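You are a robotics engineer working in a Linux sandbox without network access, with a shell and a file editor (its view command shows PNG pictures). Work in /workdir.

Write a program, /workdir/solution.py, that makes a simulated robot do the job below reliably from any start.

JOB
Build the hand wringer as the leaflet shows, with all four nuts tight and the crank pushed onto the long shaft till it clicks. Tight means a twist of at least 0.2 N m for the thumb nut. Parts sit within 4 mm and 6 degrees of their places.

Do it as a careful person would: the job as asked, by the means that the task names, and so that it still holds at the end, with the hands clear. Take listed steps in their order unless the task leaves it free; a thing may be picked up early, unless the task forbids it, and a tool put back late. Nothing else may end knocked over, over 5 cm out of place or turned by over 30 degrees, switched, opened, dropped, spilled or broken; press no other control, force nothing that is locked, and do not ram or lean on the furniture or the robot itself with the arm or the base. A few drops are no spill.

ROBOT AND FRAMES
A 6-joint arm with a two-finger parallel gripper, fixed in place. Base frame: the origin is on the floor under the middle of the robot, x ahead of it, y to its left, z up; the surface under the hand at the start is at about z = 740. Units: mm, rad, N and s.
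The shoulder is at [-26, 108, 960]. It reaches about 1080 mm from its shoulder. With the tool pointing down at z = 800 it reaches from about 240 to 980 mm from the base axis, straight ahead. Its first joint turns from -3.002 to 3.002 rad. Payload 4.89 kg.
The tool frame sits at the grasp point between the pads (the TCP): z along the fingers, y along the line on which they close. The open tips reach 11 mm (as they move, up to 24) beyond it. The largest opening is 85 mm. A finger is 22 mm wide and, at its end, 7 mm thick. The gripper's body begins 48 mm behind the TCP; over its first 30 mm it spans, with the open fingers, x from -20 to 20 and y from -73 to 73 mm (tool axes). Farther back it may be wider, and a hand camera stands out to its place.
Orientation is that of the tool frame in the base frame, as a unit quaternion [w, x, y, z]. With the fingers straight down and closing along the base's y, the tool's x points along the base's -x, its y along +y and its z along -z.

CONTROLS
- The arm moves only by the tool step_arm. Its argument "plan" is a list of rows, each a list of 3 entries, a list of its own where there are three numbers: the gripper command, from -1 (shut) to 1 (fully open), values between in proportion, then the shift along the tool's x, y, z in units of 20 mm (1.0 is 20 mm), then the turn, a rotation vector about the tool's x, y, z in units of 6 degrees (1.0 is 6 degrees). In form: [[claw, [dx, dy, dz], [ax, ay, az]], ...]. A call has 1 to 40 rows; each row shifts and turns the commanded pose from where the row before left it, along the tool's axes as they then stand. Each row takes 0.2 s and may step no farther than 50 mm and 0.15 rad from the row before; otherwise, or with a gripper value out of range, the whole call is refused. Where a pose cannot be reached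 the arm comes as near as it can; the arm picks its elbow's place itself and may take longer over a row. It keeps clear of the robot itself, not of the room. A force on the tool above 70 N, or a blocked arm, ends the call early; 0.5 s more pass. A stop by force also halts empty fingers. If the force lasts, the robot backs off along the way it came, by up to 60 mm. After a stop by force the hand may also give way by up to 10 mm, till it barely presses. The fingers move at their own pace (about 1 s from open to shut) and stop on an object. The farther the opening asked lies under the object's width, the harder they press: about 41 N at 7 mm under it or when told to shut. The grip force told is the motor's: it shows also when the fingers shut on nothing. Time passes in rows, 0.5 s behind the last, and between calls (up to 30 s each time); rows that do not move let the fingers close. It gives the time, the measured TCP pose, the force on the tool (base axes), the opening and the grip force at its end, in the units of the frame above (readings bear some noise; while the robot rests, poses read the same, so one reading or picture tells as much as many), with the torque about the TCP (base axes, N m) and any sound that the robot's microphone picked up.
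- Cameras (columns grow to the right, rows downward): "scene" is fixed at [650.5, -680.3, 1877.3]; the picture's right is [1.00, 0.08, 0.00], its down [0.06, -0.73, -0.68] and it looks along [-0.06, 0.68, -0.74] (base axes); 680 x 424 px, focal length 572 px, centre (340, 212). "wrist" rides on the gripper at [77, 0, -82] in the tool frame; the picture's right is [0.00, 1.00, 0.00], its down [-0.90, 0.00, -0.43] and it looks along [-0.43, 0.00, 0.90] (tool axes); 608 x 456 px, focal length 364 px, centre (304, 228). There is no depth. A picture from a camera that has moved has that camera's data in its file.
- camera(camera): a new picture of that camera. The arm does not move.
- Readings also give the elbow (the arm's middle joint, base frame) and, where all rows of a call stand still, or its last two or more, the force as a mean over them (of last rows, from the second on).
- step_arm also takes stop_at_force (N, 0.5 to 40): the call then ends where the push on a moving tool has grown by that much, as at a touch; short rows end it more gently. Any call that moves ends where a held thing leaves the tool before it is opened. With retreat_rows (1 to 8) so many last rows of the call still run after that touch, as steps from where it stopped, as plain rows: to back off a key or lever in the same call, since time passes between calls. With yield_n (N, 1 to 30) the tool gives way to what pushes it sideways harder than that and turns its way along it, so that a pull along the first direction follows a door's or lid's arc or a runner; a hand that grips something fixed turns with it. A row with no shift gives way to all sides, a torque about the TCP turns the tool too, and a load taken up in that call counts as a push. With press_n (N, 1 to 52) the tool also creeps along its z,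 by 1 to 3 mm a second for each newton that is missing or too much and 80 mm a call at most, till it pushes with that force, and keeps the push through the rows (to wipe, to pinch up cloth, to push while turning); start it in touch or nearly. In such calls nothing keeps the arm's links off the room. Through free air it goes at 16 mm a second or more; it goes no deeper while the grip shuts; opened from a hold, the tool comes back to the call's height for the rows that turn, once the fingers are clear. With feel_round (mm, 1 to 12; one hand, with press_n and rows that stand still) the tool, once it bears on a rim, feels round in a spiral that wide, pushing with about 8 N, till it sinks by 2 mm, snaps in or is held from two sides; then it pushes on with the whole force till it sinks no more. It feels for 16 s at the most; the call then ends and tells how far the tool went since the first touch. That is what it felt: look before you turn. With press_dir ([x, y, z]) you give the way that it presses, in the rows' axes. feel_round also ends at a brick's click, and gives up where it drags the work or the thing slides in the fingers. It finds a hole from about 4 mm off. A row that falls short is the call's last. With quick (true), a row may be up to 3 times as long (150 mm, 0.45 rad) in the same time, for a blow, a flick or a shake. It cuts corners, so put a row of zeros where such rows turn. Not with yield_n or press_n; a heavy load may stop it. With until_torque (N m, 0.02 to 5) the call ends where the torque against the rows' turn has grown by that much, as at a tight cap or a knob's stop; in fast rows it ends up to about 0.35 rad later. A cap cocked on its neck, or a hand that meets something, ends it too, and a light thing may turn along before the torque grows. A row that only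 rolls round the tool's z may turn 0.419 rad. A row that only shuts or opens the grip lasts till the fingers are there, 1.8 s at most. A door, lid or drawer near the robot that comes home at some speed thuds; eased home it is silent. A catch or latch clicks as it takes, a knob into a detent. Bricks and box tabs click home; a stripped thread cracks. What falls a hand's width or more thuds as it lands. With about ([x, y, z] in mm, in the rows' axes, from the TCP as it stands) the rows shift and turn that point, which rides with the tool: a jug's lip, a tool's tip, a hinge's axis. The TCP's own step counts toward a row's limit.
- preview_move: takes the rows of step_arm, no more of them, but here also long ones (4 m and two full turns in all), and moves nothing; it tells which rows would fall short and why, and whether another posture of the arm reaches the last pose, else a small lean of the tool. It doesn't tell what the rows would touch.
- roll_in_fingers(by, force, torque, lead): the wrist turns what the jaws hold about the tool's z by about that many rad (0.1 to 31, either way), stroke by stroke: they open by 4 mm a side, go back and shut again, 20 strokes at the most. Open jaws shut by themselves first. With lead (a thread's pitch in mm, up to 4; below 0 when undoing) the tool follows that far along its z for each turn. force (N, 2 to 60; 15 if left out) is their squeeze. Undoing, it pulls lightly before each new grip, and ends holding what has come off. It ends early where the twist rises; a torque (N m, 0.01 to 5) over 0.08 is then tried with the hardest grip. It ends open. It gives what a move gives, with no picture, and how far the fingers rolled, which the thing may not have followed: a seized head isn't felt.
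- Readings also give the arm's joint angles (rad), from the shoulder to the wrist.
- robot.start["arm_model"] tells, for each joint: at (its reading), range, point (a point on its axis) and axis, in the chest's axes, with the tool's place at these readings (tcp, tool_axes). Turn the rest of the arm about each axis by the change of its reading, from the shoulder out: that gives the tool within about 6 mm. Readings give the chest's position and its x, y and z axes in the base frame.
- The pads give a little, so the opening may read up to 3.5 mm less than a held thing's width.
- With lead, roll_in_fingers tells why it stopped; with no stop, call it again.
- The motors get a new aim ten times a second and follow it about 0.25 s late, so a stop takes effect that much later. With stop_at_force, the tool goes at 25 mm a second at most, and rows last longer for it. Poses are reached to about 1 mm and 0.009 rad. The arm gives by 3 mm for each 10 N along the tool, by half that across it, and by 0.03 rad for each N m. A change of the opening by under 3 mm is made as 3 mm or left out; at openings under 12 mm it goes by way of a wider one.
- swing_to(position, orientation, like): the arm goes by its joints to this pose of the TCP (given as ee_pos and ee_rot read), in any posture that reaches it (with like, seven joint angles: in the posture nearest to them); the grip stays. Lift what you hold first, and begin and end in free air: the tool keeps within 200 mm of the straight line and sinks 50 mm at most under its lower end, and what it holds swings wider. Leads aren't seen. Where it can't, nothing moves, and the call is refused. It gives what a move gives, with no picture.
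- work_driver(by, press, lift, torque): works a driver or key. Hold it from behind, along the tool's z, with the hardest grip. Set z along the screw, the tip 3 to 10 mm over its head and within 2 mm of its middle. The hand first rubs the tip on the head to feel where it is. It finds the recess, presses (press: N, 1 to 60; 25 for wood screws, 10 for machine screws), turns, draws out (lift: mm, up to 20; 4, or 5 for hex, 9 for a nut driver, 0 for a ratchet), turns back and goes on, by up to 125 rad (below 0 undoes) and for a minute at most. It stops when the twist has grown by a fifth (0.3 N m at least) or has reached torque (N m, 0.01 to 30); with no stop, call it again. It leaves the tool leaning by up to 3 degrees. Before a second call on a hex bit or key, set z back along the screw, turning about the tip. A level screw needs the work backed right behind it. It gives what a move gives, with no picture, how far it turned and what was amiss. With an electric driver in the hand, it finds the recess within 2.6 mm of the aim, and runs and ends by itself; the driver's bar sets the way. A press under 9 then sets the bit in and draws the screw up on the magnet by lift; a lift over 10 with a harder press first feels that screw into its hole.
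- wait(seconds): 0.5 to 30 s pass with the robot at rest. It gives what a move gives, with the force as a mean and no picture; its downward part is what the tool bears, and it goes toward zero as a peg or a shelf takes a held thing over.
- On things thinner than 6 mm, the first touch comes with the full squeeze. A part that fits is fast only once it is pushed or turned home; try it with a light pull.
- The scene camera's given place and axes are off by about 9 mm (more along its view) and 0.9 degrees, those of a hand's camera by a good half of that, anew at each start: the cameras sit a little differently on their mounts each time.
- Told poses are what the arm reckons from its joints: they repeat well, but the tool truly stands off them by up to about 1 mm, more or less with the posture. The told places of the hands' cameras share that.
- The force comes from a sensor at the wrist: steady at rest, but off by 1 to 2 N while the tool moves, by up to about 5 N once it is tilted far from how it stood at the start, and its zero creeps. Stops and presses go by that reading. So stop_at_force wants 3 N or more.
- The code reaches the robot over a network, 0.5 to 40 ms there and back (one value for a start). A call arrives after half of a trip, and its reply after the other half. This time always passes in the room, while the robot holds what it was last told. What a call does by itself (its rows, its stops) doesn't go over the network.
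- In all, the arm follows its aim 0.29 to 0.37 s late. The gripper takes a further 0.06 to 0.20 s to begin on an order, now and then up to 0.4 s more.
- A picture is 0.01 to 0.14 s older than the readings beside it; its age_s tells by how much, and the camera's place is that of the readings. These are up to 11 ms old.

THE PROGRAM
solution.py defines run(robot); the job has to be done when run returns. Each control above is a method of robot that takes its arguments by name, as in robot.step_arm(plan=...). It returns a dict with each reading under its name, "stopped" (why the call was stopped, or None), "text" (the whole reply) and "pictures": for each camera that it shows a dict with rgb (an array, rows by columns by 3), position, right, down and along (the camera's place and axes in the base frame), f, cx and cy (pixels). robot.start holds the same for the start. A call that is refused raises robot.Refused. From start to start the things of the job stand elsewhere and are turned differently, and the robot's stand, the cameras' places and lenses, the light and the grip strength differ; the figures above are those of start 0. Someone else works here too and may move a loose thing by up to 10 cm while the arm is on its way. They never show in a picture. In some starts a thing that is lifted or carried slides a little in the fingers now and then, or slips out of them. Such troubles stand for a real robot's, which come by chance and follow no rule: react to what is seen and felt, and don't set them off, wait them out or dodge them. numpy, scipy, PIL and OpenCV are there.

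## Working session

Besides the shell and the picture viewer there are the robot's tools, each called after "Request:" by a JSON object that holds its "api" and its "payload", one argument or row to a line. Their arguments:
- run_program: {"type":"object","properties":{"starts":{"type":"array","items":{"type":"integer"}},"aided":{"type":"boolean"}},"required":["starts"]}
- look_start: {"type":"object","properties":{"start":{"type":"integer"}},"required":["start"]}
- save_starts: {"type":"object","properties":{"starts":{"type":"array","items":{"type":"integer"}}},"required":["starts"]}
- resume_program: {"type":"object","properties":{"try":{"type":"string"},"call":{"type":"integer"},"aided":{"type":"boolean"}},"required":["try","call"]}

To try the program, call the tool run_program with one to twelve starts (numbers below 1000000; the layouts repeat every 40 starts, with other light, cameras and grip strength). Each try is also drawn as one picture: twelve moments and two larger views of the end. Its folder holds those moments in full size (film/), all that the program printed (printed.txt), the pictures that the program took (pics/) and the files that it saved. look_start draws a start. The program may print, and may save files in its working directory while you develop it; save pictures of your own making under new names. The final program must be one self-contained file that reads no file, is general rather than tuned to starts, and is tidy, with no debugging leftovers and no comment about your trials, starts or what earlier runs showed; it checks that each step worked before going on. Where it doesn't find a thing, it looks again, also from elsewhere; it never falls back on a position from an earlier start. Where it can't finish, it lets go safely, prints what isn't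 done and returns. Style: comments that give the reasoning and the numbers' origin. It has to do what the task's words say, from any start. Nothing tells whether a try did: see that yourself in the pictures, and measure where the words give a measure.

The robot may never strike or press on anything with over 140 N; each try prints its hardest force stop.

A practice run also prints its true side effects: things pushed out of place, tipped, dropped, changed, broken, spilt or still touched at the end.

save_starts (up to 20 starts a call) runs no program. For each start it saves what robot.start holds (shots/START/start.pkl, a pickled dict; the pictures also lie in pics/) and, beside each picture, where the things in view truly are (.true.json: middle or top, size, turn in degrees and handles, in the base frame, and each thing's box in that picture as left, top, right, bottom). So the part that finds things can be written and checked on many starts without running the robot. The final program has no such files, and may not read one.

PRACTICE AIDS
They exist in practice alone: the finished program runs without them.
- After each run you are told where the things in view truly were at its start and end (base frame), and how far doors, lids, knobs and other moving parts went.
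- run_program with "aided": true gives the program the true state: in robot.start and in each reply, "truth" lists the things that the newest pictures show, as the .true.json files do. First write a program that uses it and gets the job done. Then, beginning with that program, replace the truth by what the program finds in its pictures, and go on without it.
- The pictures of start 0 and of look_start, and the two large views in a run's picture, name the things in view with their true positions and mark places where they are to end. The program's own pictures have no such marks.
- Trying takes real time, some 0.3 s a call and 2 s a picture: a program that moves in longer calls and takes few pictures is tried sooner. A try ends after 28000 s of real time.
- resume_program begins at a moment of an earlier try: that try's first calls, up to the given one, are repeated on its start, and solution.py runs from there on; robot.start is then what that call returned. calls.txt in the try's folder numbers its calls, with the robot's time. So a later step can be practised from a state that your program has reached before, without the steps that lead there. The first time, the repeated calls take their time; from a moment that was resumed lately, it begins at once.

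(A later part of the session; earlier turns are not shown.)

```bash
cd /workdir && ls -la . src dev | head -80 && cat build.sh && wc -l src/* && cat src/00_head.py src/10_geometry.py src/20_parts.py
```

```text
.:
total 128
drwxr-xr-x 10 agent agent  4096 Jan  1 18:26 .
drwxr-xr-x 22 root  root   4096 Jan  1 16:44 ..
drwxr-xr-x  2 agent agent  4096 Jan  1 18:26 __pycache__
-rwxr-xr-x  1 agent agent   263 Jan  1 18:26 build.sh
drwxr-xr-x  2 agent agent  4096 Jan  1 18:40 dev
drwxr-xr-x  2 agent agent  4096 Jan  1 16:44 pics
drwxr-xr-x 21 agent agent  4096 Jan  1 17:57 runs
drwxr-xr-x 42 agent agent  4096 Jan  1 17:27 shots
-rw-r--r--  1 agent agent 83017 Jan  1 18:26 solution.py
drwxr-xr-x  2 agent agent  4096 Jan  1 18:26 src
drwxr-xr-x  3 agent agent  4096 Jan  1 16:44 start0
drwxr-xr-x  2 agent agent  4096 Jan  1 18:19 view

dev:
total 34292
drwxr-xr-x  2 agent agent     4096 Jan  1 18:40 .
drwxr-xr-x 10 agent agent     4096 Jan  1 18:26 ..
-rw-r--r--  1 agent agent 34950649 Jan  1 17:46 ba0.pkl
-rw-r--r--  1 agent agent     2553 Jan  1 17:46 ba0.py
-rw-r--r--  1 agent agent     3346 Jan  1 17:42 base.py
-rw-r--r--  1 agent agent      516 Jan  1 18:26 exp1.py
-rw-r--r--  1 agent agent     1846 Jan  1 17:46 holes.py
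-rw-r--r--  1 agent agent     3436 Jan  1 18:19 lib.py
-rw-r--r--  1 agent agent      971 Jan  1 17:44 mont.py
-rw-r--r--  1 agent agent      589 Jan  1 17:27 montage.py
-rw-r--r--  1 agent agent     3464 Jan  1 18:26 run_dev.py
-rw-r--r--  1 agent agent      933 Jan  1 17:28 stat.py
-rw-r--r--  1 agent agent      398 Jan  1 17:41 stat2.py
-rw-r--r--  1 agent agent     3714 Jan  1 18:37 stock0.pkl
-rw-r--r--  1 agent agent     3714 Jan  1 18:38 stock12.pkl
-rw-r--r--  1 agent agent     3714 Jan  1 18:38 stock13.pkl
-rw-r--r--  1 agent agent     3714 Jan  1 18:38 stock16.pkl
-rw-r--r--  1 agent agent     3714 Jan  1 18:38 stock26.pkl
-rw-r--r--  1 agent agent     3714 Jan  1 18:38 stock29.pkl
-rw-r--r--  1 agent agent     3714 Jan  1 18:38 stock3.pkl
-rw-r--r--  1 agent agent     3714 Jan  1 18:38 stock30.pkl
-rw-r--r--  1 agent agent     3714 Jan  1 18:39 stock34.pkl
-rw-r--r--  1 agent agent     3542 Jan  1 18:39 stock37.pkl
-rw-r--r--  1 agent agent     3714 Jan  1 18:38 stock4.pkl
-rw-r--r--  1 agent agent     3714 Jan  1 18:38 stock6.pkl
-rw-r--r--  1 agent agent     2214 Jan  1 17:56 survey_run.py
-rw-r--r--  1 agent agent     2065 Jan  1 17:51 t1.py
-rw-r--r--  1 agent agent      230 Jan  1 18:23 t10.py
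-rw-r--r--  1 agent agent     1385 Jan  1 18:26 t11.py
-rw-r--r--  1 agent agent      919 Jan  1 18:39 t12.py
-rw-r--r--  1 agent agent      908 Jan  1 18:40 t13.py
-rw-r--r--  1 agent agent      205 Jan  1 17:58 t2.py
-rw-r--r--  1 agent agent     1106 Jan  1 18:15 t3.py
-rw-r--r--  1 agent agent      706 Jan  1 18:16 t4.py
-rw-r--r--  1 agent agent     1917 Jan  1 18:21 t5.py
-rw-r--r--  1 agent agent      826 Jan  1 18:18 t6.py
-rw-r--r--  1 agent agent     1375 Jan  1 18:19 t7.py
-rw-r--r--  1 agent agent     2605 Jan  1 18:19 t8.py
-rw-r--r--  1 agent agent     4161 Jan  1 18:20 t9.py
-rw-r--r--  1 agent agent     1374 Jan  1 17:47 tri.py

src:
total 108
drwxr-xr-x  2 agent agent  4096 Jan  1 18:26 .
drwxr-xr-x 10 agent agent  4096 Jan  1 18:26 ..
-rw-r--r--  1 agent agent   916 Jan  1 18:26 00_head.py
-rw-r--r--  1 agent agent  7394 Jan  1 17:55 10_geometry.py
-rw-r--r--  1 agent agent  7050 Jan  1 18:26 20_parts.py
-rw-r--r--  1 agent agent  9149 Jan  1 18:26 30_arm.py
-rw-r--r--  1 agent agent  9221 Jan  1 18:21 40_vision.py
-rw-r--r--  1 agent agent 12728 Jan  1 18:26 45_finding.py
-rw-r--r--  1 agent agent  5738 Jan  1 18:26 50_plan.py
-rw-r--r--  1 agent agent  9942 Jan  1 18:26 60_bench.py
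-rw-r--r--  1 agent agent  5784 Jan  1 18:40 70_holds.py
-rw-r--r--  1 agent agent 11816 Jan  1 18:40 80_build.py
#!/bin/bash
cd /workdir; python - "$@" <<'PY'
import glob,sys
parts=[open(f).read().strip('\n') for f in sorted(glob.glob('src/*.py'))+sys.argv[1:]]
open('solution.py','w').write('\n\n\n'.join(parts)+'\n')
PY
python -m py_compile solution.py && wc -l solution.py
   24 src/00_head.py
  185 src/10_geometry.py
  139 src/20_parts.py
  187 src/30_arm.py
  189 src/40_vision.py
  240 src/45_finding.py
  113 src/50_plan.py
  186 src/60_bench.py
  102 src/70_holds.py
  240 src/80_build.py
 1605 total
"""Builds the hand wringer in the order of its leaflet.

The hand camera surveys the table and calibrates its own mount on the holes of the parts. Every
part is found by fitting a model of it to the pictures, looked at again just before it is taken,
measured in the fingers, put in its place with guarded moves and checked there. A model of the
arm and of all things on the table keeps every move clear.

Units are mm, rad and N. A pose is a 4 x 4 matrix, in the base frame unless said otherwise.
"""
import copy
import itertools
from functools import cached_property, lru_cache

import cv2
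import numpy as np
from scipy.optimize import least_squares
from scipy.spatial import ConvexHull, cKDTree
from scipy.spatial.transform import Rotation

TABLE_Z = 740.0  # as the task gives it; the calibration refines it


class Trouble(Exception):
    """A step did not go as planned. The caller may look again and retry."""
# --------------------------------------------------------------------------------------------
# Geometry
# --------------------------------------------------------------------------------------------

X, Y, Z = np.eye(3)
rad = np.radians


def unit(v):
    return v / np.maximum(np.linalg.norm(v, axis=-1, keepdims=True), 1e-12)


def pose(rotation, position):
    T = np.eye(4)
    T[:3, :3], T[:3, 3] = rotation, position
    return T


def shift(offset):
    return pose(np.eye(3), offset)


def turn(rotation_vector):
    return pose(cv2.Rodrigues(np.array(rotation_vector, float))[0], (0, 0, 0))


def flat(x, y, z, yaw):
    return shift((x, y, z)) @ turn(Z * yaw)


def inv(T):
    return pose(T[:3, :3].T, -T[:3, :3].T @ T[:3, 3])


def carry(T, points):
    return np.asarray(points, float) @ T[:3, :3].T + T[:3, 3]


def rotvec(T):
    return Rotation.from_matrix(T[:3, :3]).as_rotvec()


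def yaw_of(T):
    return np.arctan2(T[1, 0], T[0, 0])


def gap(A, B):
    """Distance and angle between two poses."""
    return np.linalg.norm(A[:3, 3] - B[:3, 3]), np.linalg.norm(rotvec(inv(A) @ B))


def blend(A, B, t):
    rotation = A @ turn(rotvec(inv(A) @ B) * t)
    return pose(rotation[:3, :3], A[:3, 3] + t * (B[:3, 3] - A[:3, 3]))


def grid(*axes):
    """All combinations of the values, one to a row."""
    return np.stack(np.meshgrid(*axes, indexing="ij"), -1).reshape(-1, len(axes)).astype(float)


def spaced(a, b, spacing):
    """Points from a to b, both included, no farther apart than spacing."""
    a, b = np.asarray(a, float), np.asarray(b, float)
    return np.linspace(a, b, max(2, int(np.ceil(np.linalg.norm(b - a) / spacing)) + 1))


def ring(centre, axis, radius, count=24):
    u = unit(np.cross(axis, X if abs(axis[0]) < 0.9 else Y))
    angles = np.linspace(0, 2 * np.pi, count, endpoint=False)[:, None]
    return np.asarray(centre) + radius * (np.cos(angles) * u + np.sin(angles) * np.cross(axis, u))


class Solid:
    """The convex hull of some points, in one paint."""

    def __init__(self, points, paint):
        self.points, self.paint = np.asarray(points, float), paint
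        self.hull = ConvexHull(self.points)
        _, first, self.face_of = np.unique(np.round(self.hull.equations, 4) + 0.0, axis=0,
                                           return_index=True, return_inverse=True)
        self.planes = self.hull.equations[first]
        self.centre = self.points.mean(0)
        self.radius = np.linalg.norm(self.points - self.centre, axis=1).max()

    def edges(self):
        """Yields both ends of each edge and the normals of the two faces that meet in it."""
        faces = self.face_of.ravel()
        for i, (corners, neighbours) in enumerate(zip(self.hull.simplices, self.hull.neighbors)):
            for k, j in enumerate(neighbours):
                if j > i and faces[i] != faces[j]:
                    a, b = self.points[np.delete(corners, k)]
                    yield a, b, self.planes[faces[i], :3], self.planes[faces[j], :3]

    def skin(self, spacing):
        """Points that cover the surface, with their normals."""
        found = []
        for corners, plane in zip(self.points[self.hull.simplices], self.hull.equations):
            opposite = np.linalg.norm(np.roll(corners, 1, 0) - np.roll(corners, 2, 0), axis=1)
            apex, b, c = np.roll(corners, -opposite.argmin(), 0)
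            rows = int(opposite.max() / (0.7 * spacing)) + 2
            for t in np.linspace(0, 1, rows):
                row = spaced(apex + t * (b - apex), apex + t * (c - apex), 0.7 * spacing)
                found.append(np.c_[row, np.tile(plane[:3], (len(row), 1))])
        found = np.vstack(found)
        cells = np.c_[np.floor(found[:, :3] / spacing + 0.37), np.round(found[:, 3:])]
        found = found[np.unique(cells, axis=0, return_index=True)[1]]
        return found[:, :3], found[:, 3:]

    def depth(self, points):
        """How far inside the points lie (below 0: outside)."""
        return -(points @ self.planes[:, :3].T + self.planes[:, 3]).max(1)

    def hides(self, points, eye):
        """Which of the points the solid hides from the eye. Its own skin (0.3 mm) does not."""
        hidden = np.zeros(len(points), bool)
        sight = eye - points
        aside = np.linalg.norm(np.cross(self.centre - points, unit(sight)), axis=1)
        near = aside < self.radius
        outside = points[near] @ self.planes[:, :3].T + self.planes[:, 3] + 0.3
        rate = sight[near] @ self.planes[:, :3].T + 1e-9
        crossing = -outside / rate
        enter = np.where(rate < 0, crossing, 0).max(1, initial=0)
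        hidden[near] = enter < np.where(rate > 0, crossing, 1).min(1, initial=1)
        return hidden


def box(xs, ys, zs, paint):
    return Solid(grid(xs, ys, zs), paint)


def lathe(origin, axis, profile, paint):
    """A turned solid; the profile lists (distance along the axis, radius)."""
    return Solid(np.vstack([ring(np.add(origin, axis * t), axis, r) for t, r in profile]), paint)


class Model:
    """A thing's shape: convex solids and the mouths of its holes (centre, axis, radius)."""

    def __init__(self, solids, holes=()):
        self.solids = solids
        self.holes = [(np.array(centre, float), axis, radius) for centre, axis, radius in holes]
        self.corners = np.vstack([solid.points for solid in solids])
        self.middle = (self.corners.min(0) + self.corners.max(0)) / 2
        self.size = np.linalg.norm(self.corners - self.middle, axis=1).max()

    def outermost(self, points):
        return ~np.any([solid.depth(points) > 0.2 for solid in self.solids], axis=0)

    @cached_property
    def skin(self):
        """Surface points about 3 mm apart, their normals and their paints."""
        skins = [solid.skin(3.0) for solid in self.solids]
        points, normals = (np.vstack(column) for column in zip(*skins))
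        paints = np.concatenate([[s.paint] * len(p) for s, (p, _) in zip(self.solids, skins)])
        keep = self.outermost(points + 0.5 * normals)
        return points[keep], normals[keep], paints[keep]

    @cached_property
    def edges(self):
        """Samples along all edges: place, direction, both face normals, weight, paint."""
        spacing = np.clip(self.size / 25, 1.5, 4.0)
        rows, paints = [], []

        def add(a, b, first, second, weight, paint):
            length = np.linalg.norm(b - a)
            count = max(1, round(length / spacing))
            for t in (np.arange(count) + 0.5) / count:
                rows.append(np.r_[a + t * (b - a), (b - a) / length, first, second,
                                  weight * length / count / spacing])
                paints.append(paint)

        for solid in self.solids:
            for edge in solid.edges():
                add(*edge, 1.0, solid.paint)
        for centre, axis, radius in self.holes:  # the clearest edges there are, so they count more
            mouth = ring(centre, axis, radius)
            for a, b in zip(mouth, np.roll(mouth, 1, 0)):
                add(a, b, axis, unit(centre - (a + b) / 2), 2.0, "hole")
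        rows = np.array(rows)
        keep = self.outermost(rows[:, :3] + 0.4 * unit(rows[:, 6:9] + rows[:, 9:12]))
        return (*np.hsplit(rows[keep, :12], 4), rows[keep, 12], np.array(paints)[keep])

    def hides(self, points, eye):
        return np.any([solid.hides(points, eye) for solid in self.solids], axis=0)
# --------------------------------------------------------------------------------------------
# The kit. All sizes are measured on the parts, by triangulation with the hand camera.
# The frame's own axes: x along it to the right (the crank's side in the leaflet), y to the back,
# z up from the table. Parts have their origin under their middle; rollers and crank on their axis.
# --------------------------------------------------------------------------------------------

STUD_X, STUD_Y, STUD_TOP = 120.0, 26.0, 208.0
PLATE_TOP, PEDESTAL_TOP = 8.0, 74.0
HEIGHT = {"lower block": 18.0, "middle block": 44.0, "upper block": 18.0, "buffer": 20.0,
          "top bar": 12.0, "nut": 16.0, "pan": 25.0}
BLOCKS = ("lower block", "middle block", "upper block")
ROLLERS = ("drive roller", "pressure roller")
PIN_HEIGHT = 11.0  # the upper block's pin, which takes the buffer
SHAFT_END = 162.0  # the long shaft's end, from the middle of the drive roller
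CRANK_THROW, HUB_LENGTH, CRANK_PLATE = 66.0, 27.0, 6.5

# The stack on each pedestal. A roller's axis lies in the joint between two blocks.
LEVEL = {"pan": PLATE_TOP, "lower block": PEDESTAL_TOP}
LEVEL["drive roller"] = LEVEL["middle block"] = PEDESTAL_TOP + HEIGHT["lower block"]
LEVEL["pressure roller"] = LEVEL["upper block"] = LEVEL["middle block"] + HEIGHT["middle block"]
LEVEL["buffer"] = LEVEL["upper block"] + HEIGHT["upper block"]
LEVEL["top bar"] = LEVEL["buffer"] + HEIGHT["buffer"]
LEVEL["nut"] = LEVEL["top bar"] + HEIGHT["top bar"]

# The leaflet is a 420 x 305 mm card that leans back; its 4 x 3 panels are framed in black.
LEAFLET_UP = np.array([0, np.sin(rad(29.5)), np.cos(rad(29.5))])
PANEL_COLUMNS, PANEL_ROWS = np.linspace(-201, 201, 5), np.linspace(8, 272, 4)


def frame_model():
    solids = [box((-148.5, 148.5), (-69, 69), (0, PLATE_TOP), "green")]
    for side in (-1, 1):
        xs = (side * 108.5, side * 131.5)
        solids.append(Solid(np.vstack([grid(xs, (-61.5, 61.5), [PLATE_TOP]),
                                       grid(xs, (-40, 40), [PEDESTAL_TOP])]), "green"))
        solids += [lathe((side * STUD_X, y, 0), Z, [(PEDESTAL_TOP, 4), (STUD_TOP - 1, 4),
                                                    (STUD_TOP, 3)], "steel")
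                   for y in (-STUD_Y, STUD_Y)]
        ribs = (PLATE_TOP, PLATE_TOP + 5)  # they fence the pan in
        solids.append(box((side * 83, side * 87), (-25, 25), ribs, "green"))
        solids += [box((side * 33, side * 57), (y - 2, y + 2), ribs, "green") for y in (-54.5, 54.5)]
    return Model(solids)


def block_model(kind, paint):
    top = HEIGHT[kind]
    solids = [box((-36, 36), (-10, 10), (0, top), paint)]
    if kind == "upper block":
        solids.append(lathe((0, 0, top), Z, [(0, 3.5), (PIN_HEIGHT - 1.5, 3.5), (PIN_HEIGHT, 2.2)],
                            "steel"))
    return Model(solids, [((x, 0, z), axis, 4.5) for x in (-STUD_Y, STUD_Y)
                          for z, axis in ((top, Z), (0, -Z))])


def roller_model(paint, right_end):
    origin = (0, 0, 0)
    return Model([lathe(origin, X, [(-86, 20), (-84, 22), (84, 22), (86, 20)], paint),
                  lathe(origin, X, [(-109, 5.5), (-106, 9), (106, 9), (109, 5.5)], "steel"),
                  lathe(origin, X, [(-135, 4), (-134, 5), (right_end - 1, 5), (right_end, 4)], "steel")])


def bar_model():
    zs = (0, HEIGHT["top bar"])
    return Model([box((-109, 109), (-15.3, 15.3), zs, "green")]
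                 + [box((s * 108, s * 132), (-36, 36), zs, "green") for s in (-1, 1)],
                 [((x, y, zs[1]), Z, 4.5) for x in (-STUD_X, STUD_X) for y in (-STUD_Y, STUD_Y)])


def pan_model():
    zs = (0, HEIGHT["pan"])
    return Model([box((-77.5, 77.5), (-47.5, 47.5), (0, 3.5), "steel")]
                 + [box((-74, 74), (s * 47.5, s * 49.3), zs, "line") for s in (-1, 1)]
                 + [box((s * 77.5, s * 79.3), (-44, 44), zs, "line") for s in (-1, 1)])


def crank_model():
    """As it hangs on the shaft: the bore's mouth at the origin, the hub along x, the arm down."""
    back, handle = HUB_LENGTH, (HUB_LENGTH, 0, -CRANK_THROW)
    return Model([lathe((0, 0, 0), X, [(0, 10.8), (back, 10.8)], "green"),
                  box((back - CRANK_PLATE, back), (-7, 7), (0, -CRANK_THROW - 8.5), "green"),
                  lathe(handle, X, [(0, 7.5), (5, 10.6), (53.5, 10.6), (58.5, 7.5)], "red")],
                 [((0, 0, 0), -X, 5.2)])


def leaflet_model():
    """The card and the fold behind it; the origin is the middle of its lower edge."""
    top = 305 * LEAFLET_UP
    return Model([Solid([(x, y, z) for x in (-210, 210)
                         for y, z in ((0, 0), (top[1], top[2]), (top[1] + 20, 0))], "card")])


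MODELS = {
    "frame": frame_model(),
    "stud tip": Model([lathe((0, 0, 0), Z, [(-30, 4), (-1, 4), (0, 3)], "steel")]),
    "leaflet": leaflet_model(),
    "cradle": Model([box((-57, 57), (-42, 42), (0, 6), "wood")]  # the half under one roller
                    + [box((s * 38, s * 54), (-28, 28), (6, 15), "wood") for s in (-1, 1)]),
    "pan": pan_model(),
    "lower block": block_model("lower block", "tan"),
    "middle block": block_model("middle block", "white"),
    "upper block": block_model("upper block", "brown"),
    "drive roller": roller_model("cream", SHAFT_END),
    "pressure roller": roller_model("grey", 135),
    "buffer": Model([lathe((0, 0, 0), Z, [(0, 11), (20, 11)], "red")],
                    [((0, 0, 20), Z, 4.3), ((0, 0, 0), -Z, 4.3)]),
    "top bar": bar_model(),
    "nut": Model([lathe((0, 0, 0), Z, [(5, 12.7), (16, 12.7)], "brass"),
                  lathe((0, 0, 0), Z, [(0, 8.5), (5, 8.5)], "brass")],
                 [((0, 0, 16), Z, 3.9), ((0, 0, 0), -Z, 3.9)]),
    "crank": crank_model(),
}
KIT = {"pan": 1, "lower block": 2, "drive roller": 1, "middle block": 2, "pressure roller": 1,
       "upper block": 2, "buffer": 2, "top bar": 1, "nut": 4, "crank": 1}

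# How the parts that show no holes lie on the table: the rollers in a cradle, the crank on a side.
RESTS = {"drive roller": [shift(Z * 28)], "pressure roller": [shift(Z * 28)], "pan": [np.eye(4)],
         "crank": [shift(Z * 10.8) @ turn(X * angle) for angle in (np.pi / 2, -np.pi / 2)]}


class Thing:
    """One thing on the table, in the fingers or in the wringer."""

    def __init__(self, kind, T):
        self.kind, self.model, self.T = kind, MODELS[kind], T
        self.loose = kind in KIT

    @property
    def middle(self):
        return carry(self.T, self.model.middle)

    def overlaps(self, other):
        """Whether the two would have to be more than 2 mm inside each other."""
        if np.linalg.norm(self.middle - other.middle) > self.model.size + other.model.size:
            return False
        for a, b in ((self, other), (other, self)):
            points = carry(inv(b.T) @ a.T, np.vstack([a.model.skin[0][::3], a.model.middle]))
            if any(np.any(solid.depth(points) > 2) for solid in b.model.solids):
                return True
        return self.kind == other.kind and np.linalg.norm(self.middle - other.middle) < 15
```

```bash
cd /workdir && cat src/30_arm.py src/50_plan.py
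```

```text
# --------------------------------------------------------------------------------------------
# The arm: kinematics, the shape of the hand, and moves
# --------------------------------------------------------------------------------------------

DOWN = turn(Y * np.pi)  # fingers down, closing along y, the camera on the -x side
FULL_OPENING = 85.0


def tip_reach(opening):
    """How far the finger tips reach beyond the TCP: they swing on 57 mm links (11 to 24 mm)."""
    return np.sqrt(57.15 ** 2 - (opening / 2 - 4.9) ** 2) - 32.6


@lru_cache(maxsize=None)
def hand_spheres(opening):
    """Spheres (x, y, z, radius) in the tool frame that fill the hand, measured in pictures."""
    half, tip = opening / 2, tip_reach(opening)
    elbow = (half + 25.5, tip - 50)  # where the outer link meets the finger
    crank = (61 + 0.04 * opening, -69 - 0.2 * opening)  # its upper end
    rows = []

    def bar(a, b, half_width, radius):
        """A link from a to b (y, z) on either side."""
        across = max(half_width - radius, 0)
        for y, z in spaced(a, b, 1.2 * radius):
            for x in spaced([-across], [across], 1.3 * radius)[:, 0]:
                rows.extend([(x, y, z, radius), (x, -y, z, radius)])

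    bar((half + 3.6, tip - 3.3), (half + 3.6, tip - 35), 11.3, 3.6)  # pad
    bar((half + 7, tip - 10), (half + 7, tip - 40), 8, 4.5)  # its backing
    bar((half + 8, tip - 45), elbow, 15, 7)
    bar(elbow, crank, 14, 7)
    bar((half + 8, tip - 45), (13, -77), 19.5, 7)  # inner link
    bar((6, -58), (55, -80), 15, 10)  # palm
    bar((6, -76), (50, -92), 16, 13)
    rows += [(x, y, -116, 14) for x, y, _ in ring((0, 0, 0), Z, 25, 12)]  # body, 75 mm across
    rows += [(0, 0, z, 41) for z in range(-140, -250, -18)]
    rows += [(*c, 10) for c in grid((-47, -39), (-8, 8), (-93, -104, -115))]  # box opposite camera
    rows += [(*c, 13) for c in grid((76, 87), (-5, 5), (-95, -107))]  # camera housing
    rows += [(x, 0, z, 9) for x, z in spaced((40, -122), (68, -110), 10)]
    return np.array(rows)


def finger_model(opening):
    """What the fingers hide from the hand camera, 1.5 mm oversize, in the tool frame."""
    half, tip = opening / 2, tip_reach(opening)
    solids = []
    for s in (-1, 1):
        solids.append(box((-12.5, 12.5), (s * (half - 0.8), s * (half + 12)),
                          (tip + 1.5, tip - 40), "black"))
        solids.append(Solid(np.vstack([
            grid((-16, 16), (s * half, s * (half + 33)), (tip - 38, tip - 55)),
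            grid((-21, 21), (s * 5, s * 72), [-75])]), "black"))
    return Model(solids)


class Kinematics:
    """Closed-form kinematics, elbow up, with the link lengths that the robot reports."""

    def __init__(self, start):
        model = start["arm_model"]
        points = np.array(model["point"]) + start["chest position"]
        self.base = points[0]
        sideways = np.array(model["axis"][1])
        self.upper = np.linalg.norm(np.cross(points[3] - points[1], sideways))
        self.fore = np.linalg.norm(points[4] - points[3])
        self.side_near = (points[4] - self.base) @ sideways
        self.side = (points[5] - self.base) @ sideways
        wrist_axis, tool_axis = np.array(model["axis"][5]), np.array(model["axis"][6])
        self.wrist = abs((points[6] - points[5]) @ wrist_axis)
        self.tool = (np.add(model["tcp"], start["chest position"]) - points[5]) @ tool_axis
        # Keep off the joint ends, the stretched elbow and the folded wrist.
        self.limits = np.array(model["range"])[[0, 1, 3, 4, 5, 6]] + (0.1, -0.1)
        self.limits[2], self.limits[4] = (0.16, 2.6), (0.4, 2.74)

    def joints(self, T, slack=0.0):
        """Joint angles for a tool pose, or None where it is out of reach."""
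        z = T[:3, 2]
        wrist = T[:3, 3] - self.tool * z - self.base
        distance = np.hypot(wrist[0], wrist[1])
        if distance < 270 - 400 * slack:  # nearer, the hand meets the robot's own stand
            return None
        pan = np.arctan2(wrist[1], wrist[0]) - np.arcsin(self.side / distance)
        out = np.array([np.cos(pan), np.sin(pan), 0])
        # The second wrist joint's axis is square to the tool's and lies in the arm's plane.
        lean = np.arctan2(z @ out, -z[2])
        link = np.cos(lean) * out + np.sin(lean) * Z
        r, h = wrist @ out - self.wrist * np.cos(lean), wrist[2] - self.wrist * np.sin(lean)
        bend = (r * r + h * h - self.upper ** 2 - self.fore ** 2) / (2 * self.upper * self.fore)
        if abs(bend) > 1 + slack:
            return None
        elbow = np.arccos(min(bend, 1))
        lift = np.arctan2(r, h) - np.arctan2(self.fore * np.sin(elbow),
                                             self.upper + self.fore * np.cos(elbow))
        q = np.array([pan, lift, elbow, lift + elbow + lean,
                      np.arccos(np.clip(z[1] * out[0] - z[0] * out[1], -1, 1)),
                      np.arctan2(-T[:3, 1] @ -link, T[:3, 0] @ -link)])
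        inside = np.all(q > self.limits[:, 0] - slack) and np.all(q < self.limits[:, 1] + slack)
        return q if inside else None

    def links(self, q):
        """The elbow, the first wrist joint, and the directions across the arm and along its end."""
        out = np.array([np.cos(q[0]), np.sin(q[0]), 0])
        across = np.array([-out[1], out[0], 0])
        upper, fore, link = (np.sin(a) * out + np.cos(a) * Z
                             for a in (q[1], q[1] + q[2], q[1] + q[2] - q[3] + np.pi / 2))
        elbow = self.base + self.upper * upper + self.side_near * across
        return elbow, elbow + self.fore * fore, across, link

    def tool_pose(self, q):
        _, wrist, across, link = self.links(q)
        z = np.cos(q[4]) * across + np.sin(q[4]) * np.cross(across, link)
        x = np.sin(q[5]) * np.cross(link, z) - np.cos(q[5]) * link
        at = wrist + (self.side - self.side_near) * across + self.wrist * link + self.tool * z
        return pose(np.c_[x, np.cross(z, x), z], at)

    def spheres(self, q):
        """Spheres that fill the forearm and the wrist, whose housings are 80 to 90 mm across."""
        elbow, wrist, across, link = self.links(q)
        second = wrist + (self.side - self.side_near) * across
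        centres = np.vstack([np.linspace(elbow, wrist, 14), np.linspace(wrist - 25 * across, second, 6),
                             np.linspace(second - 15 * link, second + (self.wrist + 12) * link, 5)])
        return np.c_[centres, np.full(len(centres), 47.0)]


class Arm:
    """Moves the tool along given poses and keeps the newest readings."""

    MAX_ROWS = 40

    def __init__(self, robot):
        self.robot = robot
        self.kinematics = Kinematics(robot.start)
        self.read(robot.start)
        self.aim = self.T  # rows count from the commanded pose, not from the measured one
        self.opening = self.width  # the opening that is asked for

    def read(self, reply):
        w, x, y, z = reply["ee_rot"]
        self.T = pose(Rotation.from_quat([x, y, z, w]).as_matrix(), reply["ee_pos"])
        self.force = np.array(reply.get("mean force") or reply["contact_force"], float)
        self.torque = np.array(reply["torque"], float)
        self.width, self.stopped, self.text = reply["grip_width"], reply["stopped"], reply["text"]

    def follow(self, poses, **options):
        """One row to each pose. Returns False if a stop ended the move early."""
        for first in range(0, len(poses), self.MAX_ROWS):
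            plan = []
            for T in poses[first:first + self.MAX_ROWS]:
                step = inv(self.aim) @ T
                plan.append([float(np.clip(2 * self.opening / FULL_OPENING - 1, -1, 1)),
                             (step[:3, 3] / 20).tolist(), (rotvec(step) / rad(6)).tolist()])
                self.aim = T
            self.read(self.robot.step_arm(plan=plan, **options))
            distance, angle = gap(self.T, self.aim)
            yielded = 2.5 + 0.35 * np.linalg.norm(self.force)  # it gives 3 mm for each 10 N
            if self.stopped or distance > yielded + 2 or angle > 0.12:
                self.aim = self.T
                return False
        return True

    def towards(self, T, step):
        """Poses on the straight way to T, at most step apart."""
        distance, angle = gap(self.aim, T)
        count = max(1, int(np.ceil(max(distance / step, angle / 0.1))))
        return [blend(self.aim, T, (i + 1) / count) for i in range(count)]

    def line(self, T, step=15.0, **options):
        return self.follow(self.towards(T, step) + [T, T], **options)

    def settle(self, T, within=0.35, within_angle=0.004):
        """Works off what stiction and load leave between the tool and T."""
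        for _ in range(4):
            distance, angle = gap(self.T, T)
            if distance < within and angle < within_angle:
                break
            self.aim = self.T
            self.line(T)
        self.aim = T

    def set_opening(self, opening):
        self.opening = opening
        self.follow([self.aim])

    def rest(self, rows=3):
        """Stands still, which gives the force as a mean."""
        self.follow([self.aim] * rows)
# --------------------------------------------------------------------------------------------
# Keeping clear
# --------------------------------------------------------------------------------------------

class Room:
    """The things that a move has to keep clear of, and the part that the fingers hold."""

    FAR = 30.0  # clearances beyond this are not told apart

    def __init__(self, kinematics, things, table, floor=None):
        """floor: a height to keep the whole hand above."""
        self.kinematics, self.table, self.floor = kinematics, table, floor
        skins = [carry(thing.T, thing.model.skin[0]) for thing in things]
        self.tree = cKDTree(np.vstack(skins + [np.zeros((1, 3))]), balanced_tree=False)
        self.hand = hand_spheres(FULL_OPENING)

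    def using(self, opening, load=None, in_hand=None):
        """The same room for a hand with this opening, and with a model at a pose in the tool frame."""
        room = copy.copy(self)
        room.hand = hand_spheres(round(opening))
        if load is not None:
            points = carry(in_hand, load.skin[0])
            points = points[np.unique(np.round(points / 6), axis=0, return_index=True)[1]]
            room.hand = np.vstack([room.hand, np.c_[points, np.full(len(points), 1.0)]])
        return room

    def distance(self, spheres):
        """The least gap between the spheres and the things."""
        gaps = [self.FAR]
        for group in (spheres[spheres[:, 3] < 16], spheres[spheres[:, 3] >= 16]):
            if len(group):
                reach = self.FAR + group[:, 3].max()
                gaps.append((self.tree.query(group[:, :3], distance_upper_bound=reach)[0]
                             - group[:, 3]).min())
        return min(gaps)

    def clearance(self, T, slack=0.0):
        """The least gap at this tool pose; far below zero where it is out of reach."""
        q = self.kinematics.joints(T, slack)
        if q is None:
            return -1000.0
        spheres = np.vstack([np.c_[carry(T, self.hand[:, :3]), self.hand[:, 3]],
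                             self.kinematics.spheres(q)])
        above = spheres[:, 2] - spheres[:, 3] - (self.floor or self.table)
        # Pads and load work right at the table, whose height is known far better than a thing's place.
        above[spheres[:, 3] < 5] += 10
        return min(above.min(), self.distance(spheres))

    def raised(self, T, height):
        """The pose lifted to a height, and drawn towards the base as far as the reach demands."""
        lifted = shift(Z * max(height - T[2, 3], 0)) @ T
        inwards = unit((self.kinematics.base - T[:3, 3]) * (1, 1, 0))
        for drawn in range(0, 300, 15):
            if self.kinematics.joints(shift(inwards * drawn) @ lifted) is not None:
                return shift(inwards * drawn) @ lifted
        return lifted

    def leg(self, A, B, step):
        """Poses from A to B, slow at both ends so that the lagging arm cuts no corner."""
        distance, angle = gap(A, B)
        if distance < 0.5 and angle < 0.005:
            return []
        qa, qb = (self.kinematics.joints(T, slack=0.09) for T in (A, B))
        if qa is None or qb is None:
            return None
        for bowed in (False, True):  # straight if the reach allows, else as the joints go
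            count = int(max(distance / step, abs(qb - qa).max() / 0.12)) + 1
            while True:
                speeds = np.r_[0.35, 0.7, np.ones(count - 1), 0.7, 0.35]
                poses = [A]
                for t in np.cumsum(speeds) / speeds.sum():
                    T = self.kinematics.tool_pose(qa + t * (qb - qa))
                    poses.append(T if bowed else pose(T[:3, :3], blend(A, B, t)[:3, 3]))
                steps = np.array([gap(a, b) for a, b in zip(poses, poses[1:])])
                if steps[:, 0].max() < step + 1 and steps[:, 1].max() < 0.14:
                    break
                count += 1 + count // 5
            if all(self.kinematics.joints(T, slack=0.05) is not None for T in poses[1:]):
                return poses[1:-1] + [B]
        return None

    def route(self, A, B, step=45.0):
        """Poses of a clear way from A to B, or None."""
        ends = [self.clearance(T, slack=0.09) for T in (A, B)]

        def clear(poses, margin):
            for before, T in zip([A] + poses, poses):
                distance, angle = gap(before, T)
                count = int((distance + 150 * angle) / 22) + 1
                for between in (blend(before, T, (i + 1) / count) for i in range(count)):
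                    # Near its ends the way cannot be clearer than they are.
                    need = min([margin] + [end - 1 + 0.1 * gap(between, E)[0]
                                           for end, E in zip(ends, (A, B))])
                    if self.clearance(between, slack=0.09) < need:
                        return False
            return True

        def ways():
            yield []
            top = max(A[2, 3], B[2, 3])
            for height in [top] + [h for h in self.table + np.arange(130, 460, 40) if h > top]:
                yield [self.raised(A, height), self.raised(B, height)]
            generator = np.random.default_rng(0)
            for _ in range(40):  # detours at random
                yield [self.raised(shift(generator.normal(0, 40, 3) * (1, 1, 0)) @ T,
                                   self.table + generator.uniform(200, 450)) for T in (A, B)]

        for margin in (18.0, 8.0):
            for vias in ways():
                legs = [self.leg(a, b, step) for a, b in zip([A] + vias, vias + [B])]
                if all(leg is not None for leg in legs) and clear(sum(legs, []), margin):
                    return sum(legs, [])
        return None
```

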